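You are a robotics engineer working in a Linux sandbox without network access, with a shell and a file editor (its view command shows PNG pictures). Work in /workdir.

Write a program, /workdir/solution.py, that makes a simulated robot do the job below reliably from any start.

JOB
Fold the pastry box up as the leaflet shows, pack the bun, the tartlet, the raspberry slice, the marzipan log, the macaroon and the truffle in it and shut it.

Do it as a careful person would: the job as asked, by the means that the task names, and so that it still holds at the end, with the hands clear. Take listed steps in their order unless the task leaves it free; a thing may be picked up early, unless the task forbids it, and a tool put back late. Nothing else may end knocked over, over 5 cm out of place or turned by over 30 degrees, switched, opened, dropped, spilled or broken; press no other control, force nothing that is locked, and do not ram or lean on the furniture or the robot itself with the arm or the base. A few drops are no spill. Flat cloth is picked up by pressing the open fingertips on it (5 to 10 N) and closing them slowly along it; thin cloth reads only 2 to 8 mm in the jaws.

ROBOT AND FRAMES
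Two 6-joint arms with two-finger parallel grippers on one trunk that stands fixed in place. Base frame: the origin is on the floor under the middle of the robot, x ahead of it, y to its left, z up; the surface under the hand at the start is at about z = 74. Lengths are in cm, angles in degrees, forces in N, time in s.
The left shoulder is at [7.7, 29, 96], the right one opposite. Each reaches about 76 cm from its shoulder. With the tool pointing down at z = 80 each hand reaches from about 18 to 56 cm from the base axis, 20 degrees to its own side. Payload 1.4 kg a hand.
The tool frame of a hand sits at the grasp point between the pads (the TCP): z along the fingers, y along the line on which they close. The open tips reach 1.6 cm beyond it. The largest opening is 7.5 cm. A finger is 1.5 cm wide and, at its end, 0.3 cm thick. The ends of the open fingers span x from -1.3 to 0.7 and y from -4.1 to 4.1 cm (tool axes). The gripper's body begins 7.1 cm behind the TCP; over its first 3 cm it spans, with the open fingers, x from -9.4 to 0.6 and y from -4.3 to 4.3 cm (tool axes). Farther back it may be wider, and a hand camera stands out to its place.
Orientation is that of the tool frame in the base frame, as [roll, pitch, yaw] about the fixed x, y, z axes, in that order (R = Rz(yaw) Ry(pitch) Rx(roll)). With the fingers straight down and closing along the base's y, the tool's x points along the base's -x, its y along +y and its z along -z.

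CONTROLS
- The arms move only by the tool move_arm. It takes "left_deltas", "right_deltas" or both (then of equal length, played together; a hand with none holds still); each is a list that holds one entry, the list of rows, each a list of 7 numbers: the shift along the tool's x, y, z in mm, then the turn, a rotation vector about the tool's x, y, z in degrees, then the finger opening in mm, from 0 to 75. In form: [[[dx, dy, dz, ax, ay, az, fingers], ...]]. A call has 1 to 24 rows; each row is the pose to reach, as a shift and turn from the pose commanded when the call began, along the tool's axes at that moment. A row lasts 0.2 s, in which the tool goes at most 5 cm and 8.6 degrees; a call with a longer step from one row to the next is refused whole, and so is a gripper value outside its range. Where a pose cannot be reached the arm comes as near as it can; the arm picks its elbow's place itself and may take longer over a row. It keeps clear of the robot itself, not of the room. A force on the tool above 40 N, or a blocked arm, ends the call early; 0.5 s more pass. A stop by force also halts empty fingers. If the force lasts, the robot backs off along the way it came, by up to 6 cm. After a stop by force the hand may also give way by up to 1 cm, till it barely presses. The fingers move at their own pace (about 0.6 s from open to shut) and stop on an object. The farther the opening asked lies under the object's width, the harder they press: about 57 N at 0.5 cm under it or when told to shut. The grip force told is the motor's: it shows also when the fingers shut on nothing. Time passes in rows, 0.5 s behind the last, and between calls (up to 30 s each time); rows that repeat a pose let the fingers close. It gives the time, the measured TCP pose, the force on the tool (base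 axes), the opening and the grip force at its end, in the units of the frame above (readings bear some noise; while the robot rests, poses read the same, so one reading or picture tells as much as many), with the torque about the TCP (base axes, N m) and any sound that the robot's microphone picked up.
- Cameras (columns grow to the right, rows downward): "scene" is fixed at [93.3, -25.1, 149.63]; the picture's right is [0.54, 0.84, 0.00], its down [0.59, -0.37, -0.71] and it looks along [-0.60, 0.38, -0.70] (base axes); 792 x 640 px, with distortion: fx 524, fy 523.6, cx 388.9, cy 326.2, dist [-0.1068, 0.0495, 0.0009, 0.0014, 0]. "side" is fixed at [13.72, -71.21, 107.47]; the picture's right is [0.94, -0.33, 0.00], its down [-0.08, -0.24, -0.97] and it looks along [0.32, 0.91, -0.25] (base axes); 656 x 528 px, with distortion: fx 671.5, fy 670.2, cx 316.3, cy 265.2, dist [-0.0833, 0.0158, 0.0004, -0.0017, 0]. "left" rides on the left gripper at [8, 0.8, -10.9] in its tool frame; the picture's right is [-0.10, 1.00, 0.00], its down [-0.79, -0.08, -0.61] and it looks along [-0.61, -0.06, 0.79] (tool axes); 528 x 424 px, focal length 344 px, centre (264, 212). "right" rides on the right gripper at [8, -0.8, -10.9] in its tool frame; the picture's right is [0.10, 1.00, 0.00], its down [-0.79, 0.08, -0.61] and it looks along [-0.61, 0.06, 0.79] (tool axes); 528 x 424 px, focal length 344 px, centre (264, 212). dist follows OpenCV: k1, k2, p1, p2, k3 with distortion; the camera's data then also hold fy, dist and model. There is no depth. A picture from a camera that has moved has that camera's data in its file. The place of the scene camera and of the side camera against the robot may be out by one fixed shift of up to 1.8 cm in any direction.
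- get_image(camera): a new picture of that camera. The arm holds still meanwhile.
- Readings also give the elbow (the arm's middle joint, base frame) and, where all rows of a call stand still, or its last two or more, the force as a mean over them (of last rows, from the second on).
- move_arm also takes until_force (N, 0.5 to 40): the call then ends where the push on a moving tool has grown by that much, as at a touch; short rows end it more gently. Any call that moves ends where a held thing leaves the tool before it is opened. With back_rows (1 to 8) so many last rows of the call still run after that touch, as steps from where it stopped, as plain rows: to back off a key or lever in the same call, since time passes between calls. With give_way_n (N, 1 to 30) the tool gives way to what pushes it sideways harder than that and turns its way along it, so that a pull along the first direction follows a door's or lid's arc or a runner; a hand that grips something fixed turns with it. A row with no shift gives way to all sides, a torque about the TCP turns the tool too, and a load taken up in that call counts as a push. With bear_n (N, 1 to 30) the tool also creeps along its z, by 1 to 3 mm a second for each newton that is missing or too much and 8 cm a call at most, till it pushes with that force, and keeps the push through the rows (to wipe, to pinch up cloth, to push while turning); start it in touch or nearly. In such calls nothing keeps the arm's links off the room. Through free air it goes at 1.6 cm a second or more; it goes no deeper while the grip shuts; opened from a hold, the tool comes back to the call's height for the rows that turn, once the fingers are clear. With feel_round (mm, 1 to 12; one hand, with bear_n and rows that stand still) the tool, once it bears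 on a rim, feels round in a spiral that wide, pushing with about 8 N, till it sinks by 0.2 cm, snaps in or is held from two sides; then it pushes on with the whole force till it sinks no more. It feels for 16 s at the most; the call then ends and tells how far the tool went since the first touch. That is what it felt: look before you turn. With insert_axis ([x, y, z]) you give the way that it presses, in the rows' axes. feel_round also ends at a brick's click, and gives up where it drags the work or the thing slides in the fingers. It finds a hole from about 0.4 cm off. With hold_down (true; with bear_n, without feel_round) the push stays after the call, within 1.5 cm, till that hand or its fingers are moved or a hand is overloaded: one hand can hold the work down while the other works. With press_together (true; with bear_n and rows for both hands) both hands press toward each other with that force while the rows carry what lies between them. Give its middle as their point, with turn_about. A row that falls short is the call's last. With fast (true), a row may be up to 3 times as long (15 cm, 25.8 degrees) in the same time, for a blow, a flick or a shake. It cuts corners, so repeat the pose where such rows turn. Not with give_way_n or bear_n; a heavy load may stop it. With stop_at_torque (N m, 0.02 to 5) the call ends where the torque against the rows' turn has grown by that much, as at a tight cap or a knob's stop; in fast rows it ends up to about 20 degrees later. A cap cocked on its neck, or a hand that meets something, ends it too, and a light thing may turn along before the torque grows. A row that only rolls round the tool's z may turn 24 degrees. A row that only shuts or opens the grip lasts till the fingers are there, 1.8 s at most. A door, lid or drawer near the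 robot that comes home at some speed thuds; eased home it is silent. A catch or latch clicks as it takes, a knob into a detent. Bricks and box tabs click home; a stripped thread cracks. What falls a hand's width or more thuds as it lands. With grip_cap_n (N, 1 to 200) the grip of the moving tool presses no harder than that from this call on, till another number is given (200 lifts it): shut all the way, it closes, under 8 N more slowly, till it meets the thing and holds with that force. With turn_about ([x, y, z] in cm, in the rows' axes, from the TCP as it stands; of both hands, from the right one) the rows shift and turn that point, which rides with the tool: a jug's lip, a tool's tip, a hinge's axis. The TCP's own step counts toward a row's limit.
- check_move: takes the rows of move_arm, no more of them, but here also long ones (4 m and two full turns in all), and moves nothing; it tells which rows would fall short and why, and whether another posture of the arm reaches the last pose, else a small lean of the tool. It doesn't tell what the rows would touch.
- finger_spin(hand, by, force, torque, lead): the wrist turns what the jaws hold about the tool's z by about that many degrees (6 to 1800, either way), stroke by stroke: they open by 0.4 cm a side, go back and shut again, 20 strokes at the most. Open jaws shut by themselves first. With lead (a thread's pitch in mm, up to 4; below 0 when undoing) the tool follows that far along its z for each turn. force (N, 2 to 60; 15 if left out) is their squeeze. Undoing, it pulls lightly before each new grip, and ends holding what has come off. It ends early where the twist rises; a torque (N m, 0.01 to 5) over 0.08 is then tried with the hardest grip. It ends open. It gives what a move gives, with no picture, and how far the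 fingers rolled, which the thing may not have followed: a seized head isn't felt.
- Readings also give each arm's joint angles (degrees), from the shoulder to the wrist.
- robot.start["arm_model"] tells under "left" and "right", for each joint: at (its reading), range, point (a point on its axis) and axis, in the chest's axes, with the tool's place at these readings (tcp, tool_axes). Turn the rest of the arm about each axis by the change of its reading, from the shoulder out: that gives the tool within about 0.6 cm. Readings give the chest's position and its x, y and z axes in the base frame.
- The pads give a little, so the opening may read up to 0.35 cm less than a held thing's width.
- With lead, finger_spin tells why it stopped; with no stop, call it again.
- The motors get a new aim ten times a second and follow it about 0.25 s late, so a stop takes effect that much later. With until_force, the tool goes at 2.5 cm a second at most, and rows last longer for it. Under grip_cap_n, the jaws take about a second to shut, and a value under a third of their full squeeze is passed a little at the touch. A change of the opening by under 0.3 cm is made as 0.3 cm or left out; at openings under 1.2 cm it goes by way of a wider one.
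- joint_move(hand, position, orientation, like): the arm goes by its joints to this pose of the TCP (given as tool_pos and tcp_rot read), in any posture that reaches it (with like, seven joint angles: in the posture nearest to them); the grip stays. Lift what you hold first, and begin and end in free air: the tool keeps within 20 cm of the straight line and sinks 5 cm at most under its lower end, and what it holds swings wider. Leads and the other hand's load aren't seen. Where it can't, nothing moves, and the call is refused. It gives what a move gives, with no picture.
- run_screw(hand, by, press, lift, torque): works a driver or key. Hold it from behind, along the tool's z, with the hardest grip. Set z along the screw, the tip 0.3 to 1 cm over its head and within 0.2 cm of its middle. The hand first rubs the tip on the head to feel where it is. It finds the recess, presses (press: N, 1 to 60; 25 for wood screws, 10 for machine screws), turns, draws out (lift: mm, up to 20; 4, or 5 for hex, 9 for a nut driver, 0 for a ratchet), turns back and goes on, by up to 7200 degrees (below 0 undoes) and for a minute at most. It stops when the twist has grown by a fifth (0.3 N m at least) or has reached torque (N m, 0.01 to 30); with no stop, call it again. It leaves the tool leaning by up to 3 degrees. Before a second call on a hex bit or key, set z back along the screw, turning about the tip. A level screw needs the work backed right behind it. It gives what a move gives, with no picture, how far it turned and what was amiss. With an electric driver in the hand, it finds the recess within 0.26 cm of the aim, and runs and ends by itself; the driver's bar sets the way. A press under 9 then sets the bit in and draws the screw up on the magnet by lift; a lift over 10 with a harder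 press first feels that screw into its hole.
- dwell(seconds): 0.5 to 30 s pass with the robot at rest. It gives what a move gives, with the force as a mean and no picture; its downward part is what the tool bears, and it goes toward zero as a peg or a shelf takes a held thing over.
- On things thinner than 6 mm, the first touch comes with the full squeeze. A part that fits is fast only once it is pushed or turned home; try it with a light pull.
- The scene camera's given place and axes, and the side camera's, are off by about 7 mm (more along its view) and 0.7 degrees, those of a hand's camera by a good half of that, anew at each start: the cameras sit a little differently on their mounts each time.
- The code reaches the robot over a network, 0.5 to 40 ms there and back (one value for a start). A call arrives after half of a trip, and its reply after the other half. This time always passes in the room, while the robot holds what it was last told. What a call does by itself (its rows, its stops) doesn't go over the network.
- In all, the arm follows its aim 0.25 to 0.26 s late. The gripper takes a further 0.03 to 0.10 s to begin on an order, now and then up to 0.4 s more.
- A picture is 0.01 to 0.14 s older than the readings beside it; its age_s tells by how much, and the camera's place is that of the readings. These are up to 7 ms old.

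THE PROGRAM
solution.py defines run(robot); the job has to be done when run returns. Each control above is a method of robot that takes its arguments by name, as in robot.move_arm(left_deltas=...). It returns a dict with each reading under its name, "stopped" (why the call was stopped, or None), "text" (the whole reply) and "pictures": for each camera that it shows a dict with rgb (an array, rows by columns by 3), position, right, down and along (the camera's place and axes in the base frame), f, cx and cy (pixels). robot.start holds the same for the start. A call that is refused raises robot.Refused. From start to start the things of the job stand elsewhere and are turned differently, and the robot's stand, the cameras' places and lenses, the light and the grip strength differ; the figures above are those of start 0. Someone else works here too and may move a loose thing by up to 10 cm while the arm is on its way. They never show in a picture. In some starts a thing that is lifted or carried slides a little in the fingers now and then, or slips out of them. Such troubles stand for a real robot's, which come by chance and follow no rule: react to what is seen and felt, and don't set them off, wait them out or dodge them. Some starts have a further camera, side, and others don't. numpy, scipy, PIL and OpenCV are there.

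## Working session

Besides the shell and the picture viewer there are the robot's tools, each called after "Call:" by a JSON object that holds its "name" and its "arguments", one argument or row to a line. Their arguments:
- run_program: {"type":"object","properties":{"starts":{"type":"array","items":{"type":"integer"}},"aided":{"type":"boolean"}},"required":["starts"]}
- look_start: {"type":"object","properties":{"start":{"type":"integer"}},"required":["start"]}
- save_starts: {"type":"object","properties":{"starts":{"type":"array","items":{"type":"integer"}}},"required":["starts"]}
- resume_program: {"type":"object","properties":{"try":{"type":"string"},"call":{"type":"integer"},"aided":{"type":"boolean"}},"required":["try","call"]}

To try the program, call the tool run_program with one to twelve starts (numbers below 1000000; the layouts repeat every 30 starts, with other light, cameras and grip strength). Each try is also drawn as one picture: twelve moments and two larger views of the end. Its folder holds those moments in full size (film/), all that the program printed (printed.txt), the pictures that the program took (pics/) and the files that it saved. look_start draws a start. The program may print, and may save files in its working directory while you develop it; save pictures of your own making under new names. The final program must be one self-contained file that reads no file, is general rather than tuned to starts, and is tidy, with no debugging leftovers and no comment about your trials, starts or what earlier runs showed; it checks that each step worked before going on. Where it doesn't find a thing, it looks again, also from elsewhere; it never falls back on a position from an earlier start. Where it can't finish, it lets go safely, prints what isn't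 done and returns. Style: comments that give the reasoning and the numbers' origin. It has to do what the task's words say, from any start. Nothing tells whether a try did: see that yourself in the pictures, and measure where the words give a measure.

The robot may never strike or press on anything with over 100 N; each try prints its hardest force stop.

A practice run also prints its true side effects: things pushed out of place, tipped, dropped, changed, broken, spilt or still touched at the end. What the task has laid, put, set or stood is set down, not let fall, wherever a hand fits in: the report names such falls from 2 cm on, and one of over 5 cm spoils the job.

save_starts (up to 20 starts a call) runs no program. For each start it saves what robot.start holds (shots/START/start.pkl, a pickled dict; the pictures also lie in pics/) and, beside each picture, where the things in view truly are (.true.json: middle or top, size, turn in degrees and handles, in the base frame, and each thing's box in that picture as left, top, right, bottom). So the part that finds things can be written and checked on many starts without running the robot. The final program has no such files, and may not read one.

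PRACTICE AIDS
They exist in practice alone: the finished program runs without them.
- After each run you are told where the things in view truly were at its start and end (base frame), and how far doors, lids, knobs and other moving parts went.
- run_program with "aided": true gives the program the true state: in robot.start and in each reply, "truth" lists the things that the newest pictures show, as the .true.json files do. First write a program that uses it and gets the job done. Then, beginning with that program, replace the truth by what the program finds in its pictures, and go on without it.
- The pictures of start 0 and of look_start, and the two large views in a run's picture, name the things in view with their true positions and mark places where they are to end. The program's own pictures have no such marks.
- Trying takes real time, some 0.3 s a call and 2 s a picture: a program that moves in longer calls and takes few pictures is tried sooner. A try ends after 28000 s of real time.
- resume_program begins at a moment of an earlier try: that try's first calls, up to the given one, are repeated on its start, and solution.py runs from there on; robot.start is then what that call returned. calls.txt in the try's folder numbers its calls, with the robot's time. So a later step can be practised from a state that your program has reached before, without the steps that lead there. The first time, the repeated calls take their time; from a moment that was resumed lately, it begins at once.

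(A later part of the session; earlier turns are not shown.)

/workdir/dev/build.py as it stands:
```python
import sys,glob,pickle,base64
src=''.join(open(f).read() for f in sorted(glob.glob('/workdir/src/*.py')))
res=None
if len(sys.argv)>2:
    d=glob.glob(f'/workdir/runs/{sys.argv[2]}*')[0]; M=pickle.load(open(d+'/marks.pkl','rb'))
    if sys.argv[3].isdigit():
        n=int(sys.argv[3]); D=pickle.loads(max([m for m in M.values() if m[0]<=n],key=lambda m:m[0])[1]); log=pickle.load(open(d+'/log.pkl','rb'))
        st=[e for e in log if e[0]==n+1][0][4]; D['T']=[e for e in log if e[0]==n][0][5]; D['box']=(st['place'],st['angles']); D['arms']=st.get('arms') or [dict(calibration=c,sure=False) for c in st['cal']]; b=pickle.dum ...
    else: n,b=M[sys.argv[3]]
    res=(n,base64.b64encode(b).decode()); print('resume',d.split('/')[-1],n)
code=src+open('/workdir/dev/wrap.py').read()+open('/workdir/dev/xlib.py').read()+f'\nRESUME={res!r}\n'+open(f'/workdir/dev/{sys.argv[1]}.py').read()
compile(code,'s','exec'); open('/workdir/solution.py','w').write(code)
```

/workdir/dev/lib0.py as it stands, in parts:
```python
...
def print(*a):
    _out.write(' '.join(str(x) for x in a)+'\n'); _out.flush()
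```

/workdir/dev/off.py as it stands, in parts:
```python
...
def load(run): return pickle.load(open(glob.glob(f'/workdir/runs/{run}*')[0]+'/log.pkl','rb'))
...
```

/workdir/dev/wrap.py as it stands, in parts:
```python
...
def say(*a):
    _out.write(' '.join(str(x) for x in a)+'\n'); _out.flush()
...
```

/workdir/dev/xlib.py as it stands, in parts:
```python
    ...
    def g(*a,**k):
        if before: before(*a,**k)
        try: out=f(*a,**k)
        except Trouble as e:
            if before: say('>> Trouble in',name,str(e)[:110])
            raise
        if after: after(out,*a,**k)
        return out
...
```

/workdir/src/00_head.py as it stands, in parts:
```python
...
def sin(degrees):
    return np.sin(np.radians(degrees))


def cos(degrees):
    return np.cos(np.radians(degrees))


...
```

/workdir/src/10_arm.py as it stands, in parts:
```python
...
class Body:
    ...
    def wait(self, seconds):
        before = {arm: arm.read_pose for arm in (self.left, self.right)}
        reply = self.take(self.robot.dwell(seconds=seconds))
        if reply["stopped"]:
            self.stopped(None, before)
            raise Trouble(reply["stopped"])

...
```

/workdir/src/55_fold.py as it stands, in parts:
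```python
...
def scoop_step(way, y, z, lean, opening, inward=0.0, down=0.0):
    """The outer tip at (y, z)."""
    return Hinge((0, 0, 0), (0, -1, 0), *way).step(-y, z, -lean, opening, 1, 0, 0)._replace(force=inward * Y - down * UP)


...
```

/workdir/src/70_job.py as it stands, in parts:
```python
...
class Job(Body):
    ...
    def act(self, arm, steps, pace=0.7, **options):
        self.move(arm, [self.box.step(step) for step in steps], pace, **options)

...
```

```bash
cd /workdir; cat dev/l.sh; bash dev/l.sh 067_start13 418 440; ls runs | tail -12; cat src/50_plan.py src/45_ground.py
```

```text
#!/bin/bash
# l.sh run_start from to
awk -v a=$2 -v b=$3 '($1+0>=a && $1+0<=b) || ($1=="NOTE" && $2>=a && $2<=b)' /workdir/runs/$1/out.txt | cut -c1-${W:-118}; echo
418 r -0.2,-7.1,0.68 z30,1 o2.51 g11 f3,7,1 T=95.6
419 r -0.3,-7.1,0.72 z30,1 o2.36 g16 f-0,-2,1 T=91.2 I=70.1
420 r -0.3,-7.1,0.71 z30,1 o2.20 g17 f1,1,1 T=86.8 I=76.6
421 r -0.3,-7.5,0.71 z29,1 o1.46 g22 f1,1,2 T=71.9 I=100.7 lS=88
422 r -0.3,-7.8,0.71 z29,0 o0.87 g27 f0,-1,2 F=90 I=108.4
423 r -0.2,-7.8,0.69 z29,0 o0.84 g58 f-1,-4,2 @38.1,24.3,-4.9 t0
424 r -0.2,-7.8,0.69 z29,0 o0.84 g58 f-1,-4,1
425 r -0.1,-7.8,0.71 z29,0 o0.87 g26 f2,4,2
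426 r -0.2,-7.8,0.71 z29,0 o0.87 g25 f2,5,2
427 r -0.2,-7.8,0.69 z29,1 o0.90 g19 f2,4,2
428 r -0.2,-7.8,0.69 z29,1 o0.90 g19 f2,3,2
429 r -0.2,-7.8,0.69 z29,0 o0.90 g13 f-2,-6,2
430 r -0.2,-7.8,0.69 z29,0 o0.90 g12 f-1,-4,2
431 r -0.2,-7.8,0.70 z29,0 o0.93 g6 f1,1,2 I=107.7
432 r -0.2,-7.8,0.70 z29,0 o0.93 g7 f1,2,2
433 r -0.0,-8.8,0.72 z30,-1 o2.45 g2 f4,11,-2 T=69.6 I=108.6
434 r -0.0,-8.8,0.74 z30,-1 o2.45 g2 f2,7,-1
435 r -0.2,-7.4,2.37 z30,1 o2.42 g0 f1,0,0
436 r -0.2,-7.4,2.37 z30,1 o2.42 g0 f0,-0,0
437 r -0.4,-6.5,6.83 z29,9 o6.01 g0 f4,13,-1

065_start14
065_start22
065_start26
065_start7
066_start13
066_start14
066_start22
066_start26
066_start3
066_start7
067_start13
068_start13
# -------------------------------------------------------------------------- a place for each step

# No one place of the box suits every fold, and the table has little room to spare.  So each step
# names its needs: for a hand, the poses (in the box's frame) of each way in which it could be done.
Need = namedtuple("Need", "arm ways")
COMFORT = np.array([6.0, 1.5, 2.0])     # to spare: degrees in the joints, cm to obstacles, cm to the table's edge
HOME = np.array([37, 22, 0])            # the place that suits most steps; staying near it saves moves


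def margins(arm, step, places):
    turns = yaw_turns(places[:, 2])
    return arm.margin(np.c_[places[:, :2], np.full(len(places), TABLE)] + turns @ step.tip, turns @ step.R)


def hand_points(arm, step):
    """The hand's outermost points: fingertips, finger roots and plates, camera."""
    half = step.opening / 2
    points = [(x, sign * (half + y), z) for x, y, z in ((0, 0.3, 0), (0, 1.4, -3.5), (0, 2.8, -8), (-9.4, 2.8, -7)) for sign in (1, -1)]
    return step.tip + np.array(points + [arm.camera_place + 2.5 * X]) @ step.R.T


def box_comfort(ground, box, places):
    room = ground.room_for(places, box.marks()[MARK_KIND == CUT][::4])
    return room / COMFORT[1], (places[:, 0] - 7 - ground.edge) / COMFORT[2]


def comfort(ground, box, places, needs):
    """How well each place suits the needs (1 is well, 0 is barely), and the best way for each need."""
    total, chosen = np.minimum(np.minimum(*box_comfort(ground, box, places)), 1.8), []
    for arm, ways in needs:
        scores = []
        for steps in ways.values():
            score = np.where(total > -1.5, 3.0, -2)
            for step in steps:
                live = np.flatnonzero(score > -1.5)
                parts = [score[live], margins(arm, step, places[live]) / COMFORT[0],
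                         ground.room_for(places[live], hand_points(arm, step)) / COMFORT[1] + 0.5]
                if step.force is not None and step.force[2] < -5:     # a press needs the table under it
                    parts.append((places[live, 0] + (yaw_turns(places[live, 2]) @ step.at)[:, 0] - ground.edge) / COMFORT[2])
                score[live] = np.min(parts, 0)
            scores.append(score)
        # Ways are listed best first; a later one has to be clearly easier.
        preferred = np.argmax(np.minimum(scores, 1) - 0.02 * np.arange(len(ways))[:, None], 0)
        total = np.minimum(total, np.max(scores, 0))
        chosen.append([list(ways)[k] for k in preferred])
    return total, chosen


def plan_slide(ground, box, arm, grips, needs):
    """The place that suits the needs best, and the grip and the path that take the box there."""
    axes = [np.arange(box.place[k] - (box.place[k] - low) // 1, high) for k, low, high in ((0, 22, 56), (1, 0, 46))]
    axes.append(box.place[2] + np.arange(-129, 130, 3))
    places = grid(*axes)
    index = np.arange(len(places)).reshape([len(axis) for axis in axes])
    start = np.abs(places - box.place).sum(1).argmin()
    room, support = box_comfort(ground, box, places)
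    toll = 1 + 10 * np.clip(1.5 - room, 0, 10) ** 2 + 4 * np.clip(-2 - support, 0, 10) ** 2
    a, b = (np.concatenate([np.moveaxis(index, k, 0)[part].ravel() for k in range(3)]) for part in (slice(-1), slice(1, None)))

    routes = []
    for step in grips:
        dear = toll + 10 * np.clip(4 - margins(arm, step, places), 0, 30) ** 2
        graph = coo_matrix(((dear[a] + dear[b]) / 2, (a, b)), shape=(len(places),) * 2)
        routes.append((*dijkstra(graph, directed=False, indices=start, return_predecessors=True), dear))
    costs = np.array([cost + dear[start] for cost, _, dear in routes])
    goals = np.flatnonzero((room > -0.5) & (support > -0.5) & (costs.min(0) < costs.min() + 6000))
    if not len(goals):
        return -np.inf, None, None
    worth = comfort(ground, box, places[goals], needs)[0]
    best = np.argmax(np.minimum(worth, 1.1) - 0.1 * np.log1p(costs.min(0)[goals] / 30) - costs.min(0)[goals] / 1000 - np.linalg.norm((places[goals] - HOME) / [40, 40, 100], axis=1))
    choice = costs[:, goals[best]].argmin()
    path = [goals[best]]
    while path[-1] != start:
        path.append(routes[choice][1][path[-1]])
    # A running mean takes the stairs out of the grid's path.
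    path = places[path[::-1]]
    padded = np.pad(path, ((2, 4), (0, 0)), "edge")
    return worth[best], choice, np.mean([padded[k:k + len(path) + 2] for k in range(5)], 0)


# ---------------------------------------------------------------------------------- the free table

class Ground:
    """Where the table is bare, from pictures of the scene camera with the arms in different places."""
    CELL = 0.5
    XS, YS = np.arange(5, 90, CELL), np.arange(-45, 80, CELL)

    def __init__(self, views, box):
        cells = grid(self.XS, self.YS, [TABLE]).reshape(len(self.XS), len(self.YS), 3)
        under = ray_hits(1e4 * UP, (cells.reshape(-1, 3) - box.origin) @ box.R, *placements(box.angles))
        off_blank = self.distance(np.isfinite(under.min(0)).reshape(cells.shape[:2]))
        seen, bare, dark = np.any([self.classify(view, cells, off_blank) for view in views], 0)
        blank = off_blank < 1.3
        # The near edge runs across the robot's front, and the blank lies on the table.
        firm = self.shape(bare | blank & seen, cv2.MORPH_OPEN, 1.5)[:, (self.YS > 0) & (self.YS < 55)]
        firsts = [self.XS[column.argmax()] for column in firm.T if column.any()]
        self.edge = min(np.percentile(firsts, 20), box.point(box.marks())[:, 0].min() + 5)

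        # A hidden cell is taken to be like the nearest one seen.  Slivers of table colour are no room,
        # and specks such as knots in the wood are no obstacles.
        nearest = tuple(distance_transform_edt(~seen, return_distances=False, return_indices=True))
        free = self.shape(bare[nearest] | blank, cv2.MORPH_OPEN, 1.5)
        labels = cv2.connectedComponents(np.uint8(free), connectivity=4)[1]
        free = self.shape(labels == labels.flat[off_blank.argmin()], cv2.MORPH_CLOSE, 1)
        # The board is the one broad dark patch.  A hand may pass over it, but not over what else there is.
        # The box may overhang the near edge, where all but the board is the floor or the robot itself.
        board = (dark & ~bare)[nearest] & ~free & (self.XS > self.edge + 2)[:, None]
        self.board = self.shape(self.shape(board, cv2.MORPH_CLOSE, 3), cv2.MORPH_OPEN, 6)
        by_board = self.distance(self.board) < 5
        free |= (self.XS < self.edge + 14)[:, None] & ~by_board
        self.room = [self.distance(~clear) - self.distance(clear) for clear in (free, free | by_board)]

    def distance(self, mask):
        return distance_transform_edt(~mask) * self.CELL

    def shape(self, mask, how, radius):
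        disc = cv2.getStructuringElement(cv2.MORPH_ELLIPSE, (int(2 * radius / self.CELL) + 1,) * 2)
        return cv2.morphologyEx(np.uint8(mask), how, disc) > 0

    def classify(self, view, cells, off_blank):
        """The cells seen, those bare, and those of dark wood.  The table's colour drifts with the glare,
        so it is learnt round the blank and followed outward."""
        uv = view.project(cells)
        seen = sample(view.free, uv) > 0.9
        colour = np.stack([sample(view.tan, uv), sample(cv2.blur(view.light, (3, 3)), uv)], -1)
        expected = np.median(colour[seen & (off_blank > 1.3) & (off_blank < 4)], 0)
        spread = lambda a: cv2.GaussianBlur(a, (0, 0), 7 / self.CELL).reshape(a.shape)
        for reach in (4, 7, 10, 14, 18, 24, 30, 40):
            tan, light = np.moveaxis(colour - expected, -1, 0)
            # The leaflet is 0.15 bluer than the table; shade makes the table a little redder as well as darker.
            bare = seen & (abs(tan + 0.15 * light) < 0.055) & (light > -0.4) & (light < 0.2)
            trusted = np.float32(bare & (off_blank > 1.3) & (off_blank < reach))[..., None]
            expected = (spread(colour * trusted) + 1e-3 * expected) / (spread(trusted) + 1e-3)
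        return seen, bare, seen & (tan > 0.08) & (light < -0.45)

    def room_for(self, places, points):
        """How near, at each place of the box, these points of its frame come to an obstacle (below 0
        inside one).  The pastries on their board are 3 cm high, and the leaflet leans back."""
        room = np.full(len(places), np.inf)
        c, s = cos(places[:, 2]), sin(places[:, 2])
        for x, y, z in points:
            i = np.clip((places[:, 0] + c * x - s * y - self.XS[0]) / self.CELL + 0.5, 0, len(self.XS) - 1).astype(int)
            k = np.clip((places[:, 1] + s * x + c * y - self.YS[0]) / self.CELL + 0.5, 0, len(self.YS) - 1).astype(int)
            room = np.minimum(room, self.room[int(z > 3.3)][i, k] + 0.2 * max(z, 0))
        return room
```

```bash
cd /workdir; cat src/30_vision.py src/40_calibrate.py
```

```text
# ---------------------------------------------------------------------------------- seeing the box

OUTLINE, FAINT, BUSY = range(3)      # how a mark shows: card against table, a crease, card on card
Marks = namedtuple("Marks", "points panels normals looks scale")
# A fit holds the first camera with what is known of its pose, the standard errors of the place and
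# the loose creases, the marks found and sought on each panel, and the share found of all sought.
Fit = namedtuple("Fit", "box eye axes information doubt found support count")


def sample(image, pixels):
    pixels = pixels.astype(np.float32)
    return cv2.remap(image, pixels[..., 0], pixels[..., 1], cv2.INTER_LINEAR, borderValue=0)


class View:
    """A picture with its camera, and the three maps that the box is found by."""

    def __init__(self, picture, arm=None, others=(), mount=None):
        """`arm` carries the camera, `others` may be in its way, and `mount` is a fixed camera's true pose."""
        self.picture, self.rgb = picture, picture["rgb"]
        if arm:
            (self.eye, self.axes), self.joints, self.tip = arm.camera(), arm.joints, arm.pose()[0]
        else:
            u, _, vt = np.linalg.svd(np.array([picture[k] for k in ("right", "down", "along")], float).T)
            self.eye, self.axes = mount or (np.array(picture["position"], float), u @ vt)    # the given axes are rounded
        self.free = self.clear_of_arms(arm, others)
        image = self.rgb.astype(np.float32) + 4
        smooth = cv2.GaussianBlur(image, (0, 0), 0.9)
        # log(red / blue) ignores light and shade; card stands about 0.27 above the table in it.
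        self.tan = np.log(smooth[..., 0] / smooth[..., 2])
        self.light = np.log(cv2.GaussianBlur(image.mean(2), (0, 0), 0.6))
        # The flutes in a cut edge show as dark dashes, which make the picture busy there.
        slopes = cv2.Sobel(self.light, -1, 1, 0) ** 2 + cv2.Sobel(self.light, -1, 0, 1) ** 2
        self.busy = np.sqrt(cv2.GaussianBlur(slopes, (0, 0), 1.3)) / 8

    def clear_of_arms(self, rider, others):
        """1 where no part of the robot is in the way.  A hand's body fills the last quarter of its own picture."""
        mask = np.zeros(self.rgb.shape[:2], np.uint8)
        parts = [part for arm in others for part in arm.parts()] + [grid((0, PLATFORM[0]), (-42, 42), (88, PLATFORM[1]))]
        if rider:
            mask[int(0.77 * len(mask)):] = 1
            parts += rider.parts()[:2]
        for part in parts:
            part = part[(part - self.eye) @ self.axes[:, 2] > 2]
            if len(part) > 2:
                cv2.fillConvexPoly(mask, cv2.convexHull(np.int32(self.project(part))), 1)
        return 1 - cv2.dilate(mask, np.ones((17, 17), np.uint8)).astype(np.float32)

    def pixels(self, Q):
        """Pixels of points given in the camera's own axes."""
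        depth, p = np.maximum(Q[..., 2], 1e-3), self.picture
        x, y = Q[..., 0] / depth, Q[..., 1] / depth
        if "dist" in p:
            k1, k2, p1, p2, k3 = p["dist"]
            r2 = np.minimum(x * x + y * y, 1.3)           # the polynomial holds only within the picture
            gain = 1 + r2 * (k1 + r2 * (k2 + r2 * k3))
            x, y = x * gain + 2 * p1 * x * y + p2 * (r2 + 2 * x * x), y * gain + p1 * (r2 + 2 * y * y) + 2 * p2 * x * y
        return np.stack([p["f"] * x + p["cx"] - 0.5, p.get("fy", p["f"]) * y + p["cy"] - 0.5], -1)

    def project(self, points):
        return self.pixels((points - self.eye) @ self.axes)


def outline_of(box, eye):
    """The marks, the way off each across the line of sight, and whether a ray passing just there meets
    no panel, which makes the mark part of the outline (all in the box's frame)."""
    turns, shifts = placements(box.angles)
    P, along = box.marks(), np.einsum("nij,nj->ni", turns[MARK_PANEL], MARK_ALONG)
    beside = np.cross(along, P - eye)
    beside *= (np.sign((beside * np.cross(along, turns[MARK_PANEL, :, 2])).sum(1)) / np.linalg.norm(beside, axis=1))[:, None]
    return P, beside, np.isinf(ray_hits(eye, P + 0.6 * beside, turns, shifts).min(0))


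def visible_marks(view, box, eye, axes, left_out=()):
    """The box's marks that this camera sees, and what each should look like from there."""
    eye, axes = (eye - box.origin) @ box.R, box.R.T @ axes
    turns, shifts = placements(box.angles)
    P, _, alone = outline_of(box, eye)
    along, normal = np.einsum("nij,nj->ni", turns[MARK_PANEL], MARK_ALONG), turns[MARK_PANEL, :, 2]
    project = lambda points: view.pixels((points - eye) @ axes)
    uv, distance = project(P), np.linalg.norm(P - eye, axis=1)
    scale = view.picture["f"] / distance                                   # pixels to the cm
    run = project(P + 0.1 * along) - uv
    length = np.linalg.norm(run, axis=1) + 1e-9
    normals = np.c_[run[:, 1], -run[:, 0]] / length[:, None]
    across = ((project(P + 0.1 * np.cross(along, normal)) - uv) * normals).sum(1)
    normals *= np.where(across < 0, -1, 1)[:, None]
    facing = np.sign(((eye - P) * normal).sum(1))

    hits = ray_hits(eye, P + normal * (facing * HALF_CARD)[:, None], turns, shifts)
    hits[MARK_PANEL, np.arange(len(P))] = np.inf
    seen = (hits.min(0) > 1 - 0.45 / distance) & (length > 0.03 * scale) & (sample(view.free, uv[None])[0] > 0.9)
    flat = np.array([abs(box.angles[name]) < 12 for name in NAMES])[MARK_PANEL]
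    # A crease shows while it lies flat, and as a part of the outline once it is folded.
    alone &= (MARK_KIND == CUT) | ~flat
    seen &= alone | np.isin(MARK_KIND, (CUT, SLOT)) | ((MARK_KIND == CREASE) & flat & (facing > 0) & (abs(across) > 0.04 * scale))
    seen &= ~np.isin(MARK_PANEL, left_out)

    looks = np.where(alone, OUTLINE, np.where(MARK_KIND == CREASE, FAINT, BUSY))
    outer_face = np.sign(((project(P + 0.1 * normal) - uv) * normals).sum(1))
    lift = HALF_CARD * np.where(looks == OUTLINE, outer_face, np.where(MARK_KIND == CUT, 0, facing))
    return Marks(*(a[seen] for a in (MARK_POINT + np.outer(lift, UP), MARK_PANEL, normals, looks, scale)))


def line_evidence(view, uv, marks, reach):
    """How much each pixel within reach along each mark's normal looks like that mark, 0 to 1."""
    pad = 9
    offsets = np.arange(-reach - pad, reach + pad + 1)
    line = uv[:, None] + offsets[None, :, None] * marks.normals[:, None]
    sideways = (0.12 * marks.scale[:, None] * np.c_[-marks.normals[:, 1], marks.normals[:, 0]])[:, None]
    strip = lambda image: sum(sample(image, line + k * sideways) for k in range(-2, 3)) / 5
    at = lambda a, k: a[:, pad + k:a.shape[1] - pad + k]

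    tan, busy, light = strip(view.tan), strip(view.busy), cv2.blur(strip(view.light), (3, 1))
    step = (at(tan, -2) + at(tan, -1) / 2 - at(tan, 1) / 2 - at(tan, 2)) / 1.5
    # The shadow under a raised flap is browner than the card.  It fades out slowly, which is no edge,
    # and against it the true edge shows as a drop in light.
    step -= np.maximum(np.minimum(at(tan, -7) - at(tan, -3), at(tan, 3) - at(tan, 7)), 0)
    step = np.maximum(step, (at(light, -3) - at(light, 0) - 0.25) * 0.3)
    width = np.clip(np.round(0.4 * marks.scale), 2, 7).astype(int)[:, None]      # half a crease's width
    columns = np.arange(pad, len(offsets) - pad)[None]
    dip = np.minimum(*(np.take_along_axis(light, columns + s * width, 1) for s in (1, -1))) - at(light, 0)
    dashes = at(busy, 0) - np.minimum(at(busy, -5), at(busy, 5)) / 2
    # Each is scaled by about half of what a true line gives; a dip over 0.2 is a slot, not a crease.
    strength = np.choose(marks.looks[:, None], [step / 0.15, np.where(dip < 0.2, dip / 0.06, 0), dashes / 0.045])
    strength = (np.maximum(strength, 0) ** 2).astype(np.float32)
    peak = cv2.dilate(strength, np.ones((1, 7), np.uint8))
    free = cv2.erode(strip(view.free), np.ones((1, 7), np.uint8))
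    return strength ** 2 / ((1 + peak) * (peak + 1e-6)) * (at(free, 0) > 0.95)


def nearest_line(evidence, blur):
    """The offset of the line within about `blur` pixels of each mark, and the trust in it."""
    offsets = np.arange(evidence.shape[1]) - evidence.shape[1] // 2
    weights = evidence * np.exp(-0.5 * (offsets / blur) ** 2)
    total = weights.sum(1)
    return (weights * offsets).sum(1) / (total + 1e-9), total / (total + 0.35 + 0.02 * blur)


def fit_box(views, box, loose=(), unknown=(), play=(0.12, 0.3), blurs=(7, 5, 3.5, 2.5, 2, 1.5, 1.5), roam=2.0):
    """Draws the box's marks onto the lines in the pictures.  It varies the box's place (by about
    `roam` cm), the loose creases and, by `play` (cm, degrees), each camera.  What hangs on an unknown
    crease is left out."""
    own = 3 + len(loose)
    spread = np.r_[[roam, roam, 3 * roam], [4 if name in ("wall top", "inner wall") else 15 for name in loose], np.tile(np.repeat(play, 3), len(views))]
    left_out = [NAMES.index(name) for name in carried_by(unknown)]

    def varied(x, k):
        other = Box(box.place + x[:3], box.angles)
        other.angles.update({name: box.angles[name] + change for name, change in zip(loose, x[3:])})
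        view, (shift, tilt) = views[k], x[own + 6 * k:][:6].reshape(2, 3)
        pivot, R = view.eye + 16 * view.axes[:, 2], turn(tilt, 1)             # about the fingertips
        return other, pivot + shift + R @ (view.eye - pivot), R @ view.axes

    def pixels(x, k, marks):
        other, eye, axes = varied(x, k)
        return views[k].pixels((other.point(other.marks(marks.points, marks.panels)) - eye) @ axes)

    x = np.zeros(len(spread))
    for blur in blurs:
        information, pull, found = np.zeros((len(x), len(x))), np.zeros(len(x)), np.zeros((len(NAMES), 2))
        for k, view in enumerate(views):
            marks = visible_marks(view, *varied(x, k), left_out)
            if not len(marks.points):
                continue
            uv, J = pixels(x, k, marks), np.zeros((len(marks.points), len(x)))
            offsets, trust = nearest_line(line_evidence(view, uv, marks, int(3 * blur) + 1), blur)
            for i in (*range(own), *range(own + 6 * k, own + 6 * k + 6)):
                J[:, i] = ((pixels(x + 0.01 * np.eye(len(x))[i], k, marks) - uv) * marks.normals).sum(1) / 0.01
            weights = trust * np.array([1, 0.5, 0.4])[marks.looks] / (2 * blur ** 2)
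            information, pull = information + J.T @ (J * weights[:, None]), pull + J.T @ (weights * offsets)
            np.add.at(found, marks.panels, np.c_[trust > 0.4, np.ones(len(trust))])
        x = x + np.linalg.solve(information + np.diag(spread ** -2), pull - x / spread ** 2)
    doubt = np.sqrt(np.diag(np.linalg.inv(information + np.diag(spread ** -2))))[:own]
    hit, count = found.sum(0)
    return Fit(*varied(x, 0), information[own:own + 6, own:own + 6], doubt, found, hit / max(count, 20), count)


def score_box(views, box, unknown, blur):
    """Marks that find their line count for a guess, and those that don't against it."""
    score = 0.0
    for view in views:
        marks = visible_marks(view, box, view.eye, view.axes, [NAMES.index(name) for name in carried_by(unknown)])
        if len(marks.points):
            uv = view.project(box.point(box.marks(marks.points, marks.panels)))
            trust = nearest_line(line_evidence(view, uv, marks, int(3 * blur)), blur)[1]
            score += ((trust - 0.35) * np.array([1, 0.4, 0.7])[marks.looks]).sum()
    return score


def search_box(view, box, span, swing, pitch, keep=3, unknown=()):
    """The likeliest places within span (cm) and swing (degrees), on a grid of that pitch: those where
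    card colour lies inside the box's outline and table colour outside it."""
    eye = (view.eye - box.origin) @ box.R if swing < 90 else 100 * UP
    P, beside, alone = outline_of(box, eye)
    chosen = alone & (MARK_KIND == CUT) & ~np.isin(MARK_PANEL, [NAMES.index(name) for name in carried_by(unknown)])
    chosen = np.flatnonzero(chosen)[::max(1, int(1.5 * pitch))]
    P, out = P[chosen], beside[chosen] * 0.9 * pitch
    shifts = grid(*[np.arange(-span, span + 0.01, pitch)] * 2, [0.0]).astype(np.float32)
    yaws, scores = box.place[2] + np.arange(-swing, swing + 0.01, 3 * pitch), []
    for yaw in yaws:
        inner, outer = (view.project((box.origin + (P + s * out) @ turn(UP, yaw).T).astype(np.float32) + shifts[:, None])
                        for s in (-1, 1))
        step = sample(view.tan, inner) - sample(view.tan, outer)
        shade = sample(view.light, inner) - sample(view.light, outer)
        like = np.exp(-((step - 0.28) / 0.14) ** 2) * (shade > -0.9) * (shade < 0.25)
        scores.append(((like - 0.25) * sample(view.free, inner) * sample(view.free, outer)).sum(1))
    scores, places = np.array(scores), []
    for _ in range(keep):
        i, k = np.unravel_index(scores.argmax(), scores.shape)
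        places.append([*(box.place[:2] + shifts[k, :2]), yaws[i]])
        scores[np.ix_(abs(wrap(yaws - yaws[i])) < 8 * pitch, abs(shifts - shifts[k]).max(1) < 2.5 * pitch)] = -np.inf
    return places


def merit(fit):
    return fit.count * (fit.support - 0.45)


def find_box(views, box, span, swing, pitch, unknown=(), **options):
    """The best fit from the likeliest places in each picture."""
    places = [place for view in views for place in search_box(view, box, span, swing, pitch, 4 - min(len(views), 2), unknown)]
    return max((fit_box(views, Box(place, box.angles), unknown=unknown, **options) for place in places), key=merit)


def best_guess(views, box, guesses, unknown):
    """The box with those crease angles that the pictures bear out best.  The three likeliest of the
    guesses, if they are unlike each other, are refined before they are compared."""
    names = [name for name in guesses[0] if all(name in guess for guess in guesses)]
    boxes = sorted((Box(box.place, {**box.angles, **guess}) for guess in guesses), key=lambda guess: -score_box(views, guess, unknown, 3))
    likely = []
    for guess in boxes:
        if len(likely) < 3 and all(abs(guess.marks() - other.marks()).max() > 0.9 for other in likely):
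            likely.append(guess)
    refined = [fit_box(views, guess, names, unknown, (0.01, 0.01), (4, 3, 2), 0.1).box for guess in likely]
    return max(refined, key=lambda guess: score_box(views, guess, unknown, 2))


def make_out(views, box, guesses):
    """Fits the box's place, and for each list of guesses the angles of the creases that all of them name."""
    groups = [[name for name in group[0] if all(name in guess for guess in group)] for group in guesses]
    creases = sum(groups, [])
    fit = fit_box(views, box, unknown=creases)
    if fit.support < 0.65:
        fit = max(fit, find_box(views, box, 6, 18, 0.7, creases), key=merit)
    box = fit.box
    if fit.support < 0.5:
        return fit
    for k, group in enumerate(guesses):
        box = best_guess(views, box, group, sum(groups[k + 1:], []))
    return fit_box(views, box, creases, blurs=(4, 3, 2, 1.5, 1.5), roam=0.5)


# ------------------------------------------------------------------------------------- calibration

# The joints read up to 5 degrees off, which puts the fingertips 2 cm out.  The flat blank is a good
# target: each picture of it tells where the camera truly was, and a few postures tell the offsets.
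REPEAT = np.repeat([0.07, 0.2], 3)      # cm and degrees that the joints' play leaves unexplained


def solve_calibration(arm, sights, place, doubt):
    """The calibration and the blank's place (known within `doubt`) that best explain the sights,
    each of which is a view and its fit.  Also gives each sight's misfit in standard deviations."""
    spread = np.r_[CALIBRATION_SPREAD, doubt]
    weights = [np.linalg.cholesky(np.linalg.inv(np.linalg.inv(fit.information + 1e-3 * np.eye(6))
                                                + np.diag(REPEAT ** 2))).T for _, fit in sights]

    def misfits(x):
        box, rows = Box(place + x[15:]), []
        for (view, fit), weight in zip(sights, weights):
            eye, axes = arm.camera(view.joints, x[:15])
            R = fit.box.R @ box.R.T
            eye, axes = fit.box.origin + R @ (eye - box.origin), R @ axes
            shift = eye - fit.eye + 16 * (axes - fit.axes)[:, 2]
            rows.append(weight @ np.r_[shift, turn_vector(axes @ fit.axes.T)])
        return np.array(rows)

    x, trust = np.r_[arm.calibration, 0, 0, 0], np.ones(len(sights))
    for round_ in range(6):
        r = misfits(x)
        if round_ > 1:                                    # a picture that was misread loses its say
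            trust = 1 / (1 + (r ** 2).mean(1) / 6)
        J = np.array([((misfits(x + 0.01 * e) - r) * trust[:, None]).ravel() / 0.01 for e in np.eye(18)]).T
        x -= np.linalg.solve(J.T @ J + np.diag(spread ** -2.0), J.T @ (r * trust[:, None]).ravel() + x / spread ** 2)
    return x[:15], place + x[15:], np.sqrt((misfits(x) ** 2).mean(1))


def sight_of_box(view, box):
    """Where the camera stood over the box.  If it isn't about where it is thought to be, that takes a search."""
    fit = fit_box([view], box, play=(0.8, 2), roam=0.01)
    if fit.support > 0.85:
        return fit
    found = find_box([view], box, 5, 10, 0.7, play=(1, 3))
    R = box.R @ found.box.R.T                             # the same sight, with the box back in its place
    return max(fit, found._replace(box=box, eye=box.origin + R @ (found.eye - found.box.origin), axes=R @ found.axes), key=merit)


def sighting(arm, target, azimuth, lean, distance, tilt=0):
    """The pose whose camera looks that way at the target, and has it in the clear upper part of its
    picture (26 degrees off the fingers)."""
    R = turn(UP, azimuth) @ turn(X, tilt) @ turn(Y, -lean) @ DOWN
    return Step(target - R @ (distance * np.array([-sin(26), 0, cos(26)]) + arm.camera_place), R, 0)


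def calibration_steps(arm, box, count=9):
    """Poses that look at the box and are as unlike in their joint angles as may be, in a short round."""
    steps = [sighting(arm, box.point(-3 * Y), *choice)
             for choice in grid(np.arange(0, 360, 15), (-24, -12, 0, 12), (27, 32), (-28, -14, 0, 14, 28))]
    steps = [step for step in steps if arm.margin(step.tip, step.R) > 6 and hand_points(arm, step)[:, 2].min() > TABLE + 9.5]
    if len(steps) < count:
        return []
    q = np.array([arm.joints_for(step.tip, step.R)[0] for step in steps]) * [1, 1, 1, 1, 1.5, 0.5]
    chosen = [np.linalg.norm(q - q.mean(0), axis=1).argmin()]
    while len(chosen) < count:
        chosen.append(np.linalg.norm(q[:, None] - q[chosen], axis=2).min(1).argmax())
    return [steps[k] for k in sorted(chosen, key=lambda k: q[k, 5])]
```

```bash
cd /workdir; cat > dev/latch.py <<'E'
import pickle,sys,glob
import numpy as np
for d in sorted(sum([glob.glob(f'/workdir/runs/{a}*') for a in sys.argv[1:]],[])):
    try: log=pickle.load(open(d+'/log.pkl','rb'))
    except Exception as e: continue
    print(d.split('/')[-1]); last=None; k=0
    for e in log:
        T=e[5]; g=lambda n:T.get('pastry box '+n,{}).get('now',0.)
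        F,t,I=g('front wall'),g('wall top'),g('inner wall'); click='click' in e[3].get('text','')
        if I>85 or click:
            cur=(F,t,I)
            if (last is None or np.abs(np.subtract(cur,last)).max()>.25 or click) and k<9:
                s=lambda a:np.sin(np.radians(a)); c=lambda a:np.cos(np.radians(a))
                y=-8.15+4.81*s(F-90)+.68*s(F+t-90)+4.89*s(F+t+I-90); z=4.81*c(F-90)+.68*c(F+t-90)+4.89*c(F+t+I-90)
                print('  ',e[0],'t%.0f'%e[3].get('t',0),'F%.1f T%.1f I%.1f'%cur,'y%.2f z%.2f'%(y,z),'o%.2f'%e[3].get('right_opening',0),'FE %.1f %.1f'%(g('left front ear'),g('right front ear')),'CLICK'*click); last=cur; k+=1
        else: last=None; k=0
    del log
E
python dev/latch.py 065 066 067 | cut -c1-90 | head -90
```

```text
065_start14
065_start22
   437 t1040 F89.9 T72.0 I108.3 y-7.53 z0.13 o0.84 FE 89.6 89.6 
   438 t1041 F89.5 T79.5 I99.5 y-7.40 z0.05 o2.43 FE 89.6 89.6 
   439 t1043 F89.5 T80.5 I98.5 y-7.39 z0.04 o6.04 FE 89.6 89.6 CLICK
   637 t1503 F89.5 T80.8 I98.3 y-7.40 z0.04 o0.00 FE 89.6 89.6 
   806 t1925 F89.5 T81.0 I98.0 y-7.39 z0.03 o0.00 FE 89.6 89.6 
   855 t2039 F89.5 T81.3 I97.8 y-7.40 z0.03 o0.00 FE 89.6 89.6 
   857 t2042 F90.3 T81.8 I97.3 y-7.40 z0.01 o0.00 FE 89.8 89.6 
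   859 t2052 F89.5 T81.9 I97.1 y-7.39 z0.02 o0.00 FE 89.6 89.6 
   893 t2138 F90.5 T82.3 I96.8 y-7.40 z0.01 o0.00 FE 90.0 90.0 
065_start26
065_start7
066_start13
   411 t1011 F90.0 T69.1 I111.0 y-7.52 z0.16 o0.87 FE 89.6 89.6 
   412 t1012 F88.3 T72.2 I88.8 y-5.92 z0.46 o2.36 FE 89.4 89.4 
   480 t1174 F81.7 T-1.1 I108.1 y-4.12 z4.69 o4.40 FE 97.7 97.7 
   481 t1176 F83.6 T-1.1 I108.5 y-3.97 z4.52 o4.40 FE 100.0 100.0 
   482 t1177 F82.2 T-0.6 I109.1 y-4.10 z4.53 o4.40 FE 98.0 98.0 
   483 t1179 F75.5 T6.0 I109.5 y-4.65 z4.40 o4.40 FE 87.8 87.8 
   484 t1180 F75.2 T6.0 I109.5 y-4.68 z4.41 o4.40 FE 87.8 87.8 
   515 t1246 F89.1 T30.3 I91.2 y-3.68 z2.91 o4.56 FE 90.6 90.6 
   516 t1247 F87.3 T33.7 I89.6 y-3.82 z2.90 o4.65 FE 89.1 89.1 
   517 t1249 F87.6 T38.4 I91.8 y-4.09 z2.36 o4.37 FE 89.2 89.2 
   518 t1250 F88.1 T39.7 I96.4 y-4.39 z1.94 o4.00 FE 89.3 89.3 
   519 t1252 F87.6 T40.5 I95.6 y-4.40 z1.96 o3.94 FE 89.3 89.3 
   520 t1253 F87.4 T41.0 I94.5 y-4.36 z2.01 o3.94 FE 89.3 89.3 
   521 t1255 F88.8 T38.1 I105.4 y-4.85 z1.48 o3.41 FE 89.5 89.5 
   522 t1257 F89.3 T43.7 I111.8 y-5.66 z0.88 o2.64 FE 89.5 89.5 
   523 t1259 F90.5 T59.0 I120.4 y-7.51 z0.26 o0.84 FE 89.9 89.9 
   555 t1327 F81.2 T-1.6 I103.8 y-4.13 z5.13 o4.46 FE 97.7 97.3 
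   556 t1329 F83.6 T-1.6 I103.9 y-3.92 z4.95 o4.46 FE 100.8 100.3 
   557 t1330 F82.3 T-1.4 I104.6 y-4.03 z4.97 o4.43 FE 99.1 98.7 
   558 t1332 F79.6 T0.2 I105.0 y-4.27 z4.99 o4.43 FE 95.7 95.2 
   559 t1333 F79.1 T0.8 I105.0 y-4.31 z4.97 o4.43 FE 95.1 94.6 
   589 t1399 F88.7 T23.6 I93.7 y-3.61 z3.29 o4.68 FE 89.7 89.7 
   590 t1400 F90.7 T25.4 I93.3 y-3.53 z3.02 o4.71 FE 92.4 92.4 
   591 t1402 F88.3 T33.5 I99.7 y-4.27 z2.15 o4.09 FE 89.3 89.3 
   592 t1404 F88.5 T35.0 I102.2 y-4.49 z1.88 o3.84 FE 89.4 89.4 
   593 t1405 F88.7 T37.2 I105.0 y-4.78 z1.56 o3.50 FE 89.4 89.4 
   594 t1406 F88.7 T38.7 I105.6 y-4.90 z1.44 o3.35 FE 89.4 89.4 
   595 t1408 F89.2 T41.3 I111.4 y-5.47 z1.01 o2.82 FE 89.5 89.5 
   596 t1410 F90.6 T57.8 I121.5 y-7.51 z0.28 o0.84 FE 89.9 89.9 
   597 t1411 F88.9 T55.3 I107.2 y-6.13 z0.57 o2.45 FE 89.5 89.5 
   626 t1476 F88.2 T23.1 I93.2 y-3.60 z3.41 o4.84 FE 89.2 89.2 
   627 t1477 F90.3 T26.5 I91.0 y-3.49 z3.14 o4.59 FE 92.0 92.0 
   628 t1479 F88.7 T29.9 I95.8 y-3.90 z2.64 o4.31 FE 89.9 89.9 
   629 t1481 F88.5 T34.0 I102.0 y-4.42 z1.95 o3.84 FE 89.4 89.4 
   630 t1482 F88.5 T35.3 I102.0 y-4.49 z1.87 o3.84 FE 89.4 89.4 
   631 t1484 F88.6 T37.7 I103.9 y-4.73 z1.60 o3.56 FE 89.4 89.4 
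   632 t1485 F88.8 T40.3 I106.3 y-5.05 z1.31 o3.25 FE 89.4 89.4 
   633 t1486 F88.8 T40.9 I105.9 y-5.05 z1.30 o3.25 FE 89.5 89.5 
   634 t1488 F89.3 T44.1 I112.0 y-5.71 z0.86 o2.60 FE 89.5 89.5 
066_start14
   390 t935 F89.9 T71.2 I109.1 y-7.53 z0.14 o0.83 FE 89.6 89.6 
   391 t936 F89.5 T78.4 I100.6 y-7.40 z0.06 o2.43 FE 89.6 89.6 
   392 t938 F89.5 T79.5 I99.5 y-7.40 z0.05 o6.03 FE 89.6 89.6 
   393 t939 F89.5 T79.8 I99.3 y-7.40 z0.05 o6.03 FE 89.6 89.6 
   395 t945 F89.5 T80.4 I98.6 y-7.39 z0.04 o0.00 FE 89.6 89.6 
   396 t946 F89.5 T80.5 I98.6 y-7.40 z0.04 o0.00 FE 89.6 89.6 CLICK
   577 t1387 F89.5 T80.7 I98.3 y-7.39 z0.04 o0.00 FE 89.6 89.6 
   705 t1684 F90.4 T81.6 I97.5 y-7.40 z0.01 o0.00 FE 89.9 89.6 
   707 t1694 F89.5 T81.7 I97.3 y-7.39 z0.03 o0.00 FE 89.6 89.6 
066_start22
   424 t1044 F90.0 T70.4 I109.8 y-7.53 z0.15 o0.84 FE 89.6 89.6 
   425 t1045 F89.8 T69.6 I108.8 y-7.38 z0.16 o2.43 FE 89.6 89.6 
   428 t1054 F89.8 T69.7 I108.5 y-7.36 z0.16 o0.00 FE 89.6 89.6 
   439 t1089 F89.8 T69.8 I108.2 y-7.34 z0.16 o0.00 FE 89.6 89.6 
   462 t1140 F89.5 T70.2 I105.9 y-7.18 z0.17 o0.00 FE 89.6 89.6 
   476 t1173 F89.5 T70.2 I105.0 y-7.10 z0.18 o0.00 FE 89.6 89.6 
   490 t1213 F89.3 T71.4 I102.0 y-6.95 z0.18 o0.00 FE 89.6 89.6 
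066_start26
   571 t1380 F90.0 T70.8 I109.4 y-7.52 z0.14 o0.84 FE 89.6 89.6 
   572 t1381 F89.8 T69.7 I108.7 y-7.38 z0.16 o2.45 FE 89.6 89.6 
   576 t1390 F89.8 T69.7 I108.4 y-7.35 z0.16 o0.00 FE 89.6 89.6 
   596 t1431 F89.7 T69.9 I107.9 y-7.32 z0.16 o0.00 FE 89.6 89.6 
   616 t1475 F89.5 T70.2 I105.7 y-7.16 z0.17 o0.00 FE 89.6 89.6 
   631 t1508 F89.4 T70.2 I104.7 y-7.08 z0.18 o0.00 FE 89.6 89.6 
066_start3
   407 t1004 F90.0 T69.9 I110.2 y-7.52 z0.15 o0.84 FE 89.6 89.6 
   408 t1005 F89.7 T69.8 I108.4 y-7.36 z0.16 o2.44 FE 89.6 89.6 
   410 t1012 F89.7 T69.8 I108.1 y-7.33 z0.16 o0.00 FE 89.6 89.6 
   422 t1046 F89.7 T69.9 I107.7 y-7.31 z0.16 o0.00 FE 89.6 89.6 
   446 t1098 F89.5 T70.2 I105.4 y-7.14 z0.17 o0.00 FE 89.6 89.6 
   461 t1133 F89.4 T70.5 I104.1 y-7.05 z0.18 o0.00 FE 89.6 89.6 
066_start7
067_start13
   421 t1018 F89.3 T71.9 I100.7 y-6.88 z0.19 o1.46 FE 89.8 89.8 
   422 t1020 F89.9 T71.8 I108.4 y-7.52 z0.13 o0.87 FE 89.6 89.6 
   423 t1021 F89.9 T72.1 I108.2 y-7.53 z0.13 o0.84 FE 89.6 89.6 
```

```bash
cd /workdir; head -5 runs/067_start13/out.txt | cut -c1-120; cat > dev/x8.py <<'E'
def main(job):
    arm,way=job.right,(-1,30); at=lambda *a: scoop_step(way,*a)
    sq=lambda z,down: at(-8.3,z,0,1,0,down)._replace(opening=0)
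    job.act(arm,[sq(2,0)]*6,grip_cap_n=200)
    job.act(arm,[sq(2,0)]*3,grip_cap_n=8)
    for z,d in ((1.5,4),(1,8),(0.6,12),(0.6,16)):
        say('down',d); job.act(arm,[sq(z,d)],.15,grip_cap_n=8); job.wait(1)
    job.act(arm,[sq(1,3)],.3,grip_cap_n=8)
    job.act(arm,[at(-9,1.9,0,2.4)]*3,grip_cap_n=200); job.wait(3)
    job.act(arm,[at(-9.5,1.9,0,6)]*3+[at(-9.5,6.5,10,6)],0.4); job.wait(3)
E
python dev/build.py x8 067_start13 420
```

```text
>> 390 hold_down left (-1, 0, 2, 28)
391 l 1.2,3.6,17.04 z-2,-14 o0.00 g44 f-2,-0,-1 F=42 T=56 I=6 rS=78 rFE=76 rBE=90 rW=1 lS=75 lFE=76 lBE=89 @37.9,24.1,-4
392 l 1.2,3.6,17.05 z-2,-14 o0.00 g44 f-0,-0,0
393 l -2.5,2.2,7.78 z0,-27 o0.00 g44 f-1,0,2
395 l -2.5,2.2,2.12 z0,-28 o0.00 g44 f5,1,-1
resume 067_start13 420
```

Call:
{"name": "resume_program", "arguments": {
  "try": "067_start13",
  "call": 420,
  "aided": true
}}

```text
start 13: the program ran to its end; ended at 1043 s after 15 calls; force stops 0; side effects: gift is still touched; picture: runs/069_start13/film.png
truly, at the start (base frame, cm): pastry box middle [45.7, 24.9, 74.1], turned -1.0 degrees; bun middle [53.2, -25.6, 75.8], turned 120.0 degrees; pastry box inside top [45.7, 25.0, 74.3], turned -1.0 degrees; tartlet middle [48.4, -17.3, 75.6], turned 120.0 degrees; raspberry slice middle [60.6, -21.3, 75.7], turned 120.0 degrees; marzipan log middle [55.7, -13.0, 75.9], turned 120.0 degrees; macaroon middle [67.9, -17.0, 75.9], turned 120.0 degrees; truffle middle [63.1, -8.7, 75.9], turned 120.0 degrees; pastry box left front ear middle [33.9, 14.4, 74.1], turned to -0.0 degrees (shut 90.0, open 0.0); pastry box inner wall middle [45.3, 8.9, 74.1], turned to -0.0 degrees (shut 90.0, open 0.0); pastry box wall top middle [45.3, 11.5, 74.1],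 turned to -0.0 degrees (shut 90.0, open 0.0); pastry box front wall middle [45.4, 14.3, 74.1], turned to -0.0 degrees (shut 90.0, open 0.0); pastry box left side middle [34.1, 25.2, 74.1], turned to 0.0 degrees (shut 90.0, open 0.0); pastry box right front ear middle [57.0, 13.8, 74.1], turned to -0.0 degrees (shut 90.0, open 0.0); pastry box left back ear middle [34.4, 35.7, 74.1], turned to 0.0 degrees (shut 90.0, open 0.0); pastry box right side middle [57.2, 24.6, 74.1], turned to 0.0 degrees (shut 90.0, open 0.0)
truly, at the end (base frame, cm): pastry box middle [38.7, 23.7, 74.1], turned -4.0 degrees; bun middle [53.2, -25.6, 75.8], turned 120.0 degrees; pastry box inside top [38.7, 23.9, 74.3], turned -4.0 degrees; tartlet middle [48.4, -17.3, 75.6], turned 120.0 degrees; raspberry slice middle [60.6, -21.3, 75.7], turned 120.0 degrees; marzipan log middle [55.7, -13.0, 75.9], turned 120.0 degrees; macaroon middle [67.9, -17.0, 75.9], turned 120.0 degrees; truffle middle [63.1, -8.7, 75.9], turned 120.0 degrees; pastry box wall top middle [38.2, 15.9, 79.0], turned to 78.4 degrees (shut 90.0, open 0.0); pastry box inner wall middle [38.2, 16.3, 76.7], turned to 100.6 degrees (shut 90.0, open 0.0); pastry box front wall middle [38.2, 15.5, 76.6], turned to 89.5 degrees (shut 90.0, open 0.0); pastry box left back ear middle [32.7, 32.0, 76.6], turned to 89.3 degrees (shut 90.0, open 0.0); pastry box left front ear middle [31.9, 16.3, 76.6], turned to 89.6 degrees (shut 90.0, open 0.0); pastry box left side middle [29.5, 24.3, 76.6], turned to 88.6 degrees (shut 90.0, open 0.0); pastry box back wall middle [39.4, 34.3, 74.1], turned to 0.1 degrees (shut 90.0, open 0.0); pastry box right front ear middle [44.5, 15.5, 76.6], turned to 89.6 degrees (shut 90.0, open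 0.0)
truly, parts that move: pastry box left front ear turns from 90 (shut) to 0 (open) degrees: -0 at the start, -0 to 117 on the way, 89.6 at the end; pastry box inner wall turns from 90 (shut) to 0 (open) degrees: -0 at the start, -0 to 108.9 on the way, 100.6 at the end; pastry box wall top turns from 90 (shut) to 0 (open) degrees: -0 at the start, -0 to 98.2 on the way, 78.4 at the end; pastry box front wall turns from 90 (shut) to 0 (open) degrees: -0 at the start, -0 to 94.3 on the way, 89.5 at the end; pastry box left side turns from 90 (shut) to 0 (open) degrees: 0 at the start, 0 to 90 on the way, 88.6 at the end; pastry box right front ear turns from 90 (shut) to 0 (open) degrees: -0 at the start, -0 to 117 on the way, 89.6 at the end; pastry box left back ear turns from 90 (shut) to 0 (open) degrees: 0 at the start, 0 to 89.4 on the way, 89.3 at the end; pastry box right side turns from 90 (shut) to 0 (open) degrees: 0 at the start, 0 to 77.5 on the way, 77.5 at the end
```

```bash
cd /workdir; cat runs/069*/out.txt | cut -c1-110; python dev/latch.py 069
```

```text
421 r -0.1,-7.8,0.89 z30,0 o0.84 g58 f2,3,-4 F=90 T=71.4 I=108.9 rS=78 rFE=90 rBE=90 rW=1 lS=88 lFE=90 lBE=89 
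422 r -0.1,-7.8,0.89 z30,0 o0.90 g10 f2,3,-3
down 4
423 r -0.1,-7.8,0.76 z30,0 o0.90 g10 f1,1,1
424 r -0.2,-7.8,0.74 z29,0 o0.90 g10 f1,2,1
down 8
425 r -0.3,-7.8,0.57 z29,1 o0.90 g10 f3,6,6 T=72.5 I=107.7
426 r -0.3,-7.8,0.55 z29,1 o0.90 g10 f2,5,6
down 12
427 r -0.4,-7.8,0.40 z29,1 o0.93 g10 f3,4,10 T=74.9 I=105.4
428 r -0.4,-7.8,0.38 z29,1 o0.93 g10 f1,1,11
down 16
429 r -0.5,-7.9,0.19 z29,0 o0.93 g10 f-2,-5,15 T=76.0 I=104.3
430 r -0.5,-7.9,0.21 z29,0 o0.93 g10 f-1,-2,14
431 r -0.2,-7.8,0.69 z30,1 o0.93 g10 f-1,-2,2 T=76.7 I=103.6
432 r -0.4,-8.3,1.38 z29,-1 o2.42 g0 f0,0,-2 T=77.6 I=101.4
433 r -0.4,-8.2,1.41 z29,-0 o2.42 g0 f-0,-1,-1
434 r -0.4,-6.6,6.81 z29,9 o6.01 g0 f2,6,-1
435 r -0.4,-6.7,6.79 z29,9 o6.01 g0 f2,4,0 T=78.4 I=100.6
END 435 1042.6
069_start13
   421 t1018 F89.9 T71.4 I108.9 y-7.53 z0.14 o0.84 FE 89.6 89.6 
   423 t1020 F89.9 T71.6 I108.5 y-7.51 z0.14 o0.90 FE 89.6 89.6 
   425 t1023 F89.9 T72.5 I107.7 y-7.52 z0.13 o0.90 FE 89.6 89.6 
   426 t1025 F89.8 T73.0 I107.2 y-7.52 z0.12 o0.90 FE 89.6 89.6 
   427 t1026 F89.8 T74.9 I105.4 y-7.52 z0.10 o0.93 FE 89.6 89.6 
   428 t1028 F89.7 T75.4 I104.8 y-7.51 z0.09 o0.93 FE 89.6 89.6 
   429 t1029 F89.7 T76.0 I104.3 y-7.52 z0.09 o0.93 FE 89.6 89.6 
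   430 t1031 F89.7 T76.3 I104.0 y-7.52 z0.08 o0.93 FE 89.6 89.6 
   431 t1032 F89.7 T76.7 I103.6 y-7.51 z0.08 o0.93 FE 89.6 89.6 
```

```bash
cd /workdir; cat > dev/x8.py <<'E'
def main(job):
    arm,way=job.right,(-1,30); at=lambda *a: scoop_step(way,*a)
    sq=lambda z,down: at(-8.3,z,0,1,0,down)._replace(opening=0)
    job.act(arm,[at(-8.7,3,0,2)]*2+[sq(3,0)._replace(opening=2)],.3,grip_cap_n=200)
    job.act(arm,[sq(3,0)]*6,grip_cap_n=6)
    for z,d in ((2.5,4),(2,6),(1.5,8),(1,8)):
        say('down',d); job.act(arm,[sq(z,d)],.15,grip_cap_n=6)
    job.wait(2)
    job.act(arm,[at(-9,1.9,0,2.4)]*3,grip_cap_n=200)
    job.act(arm,[at(-9,6.8,0,2.4),at(-7.6,7,45,0),at(-6.7,5.3,45,0)],.4)
    for d in (0,4,8,12):
        say('down',d); job.act(arm,[at(-6.7,4.6,45,0,0,d)],.15); job.wait(1)
    job.act(arm,[at(-7.6,7,45,0)],.3); job.wait(3)
E
python dev/build.py x8 069_start13 433
```

```text
resume 069_start13 433
```

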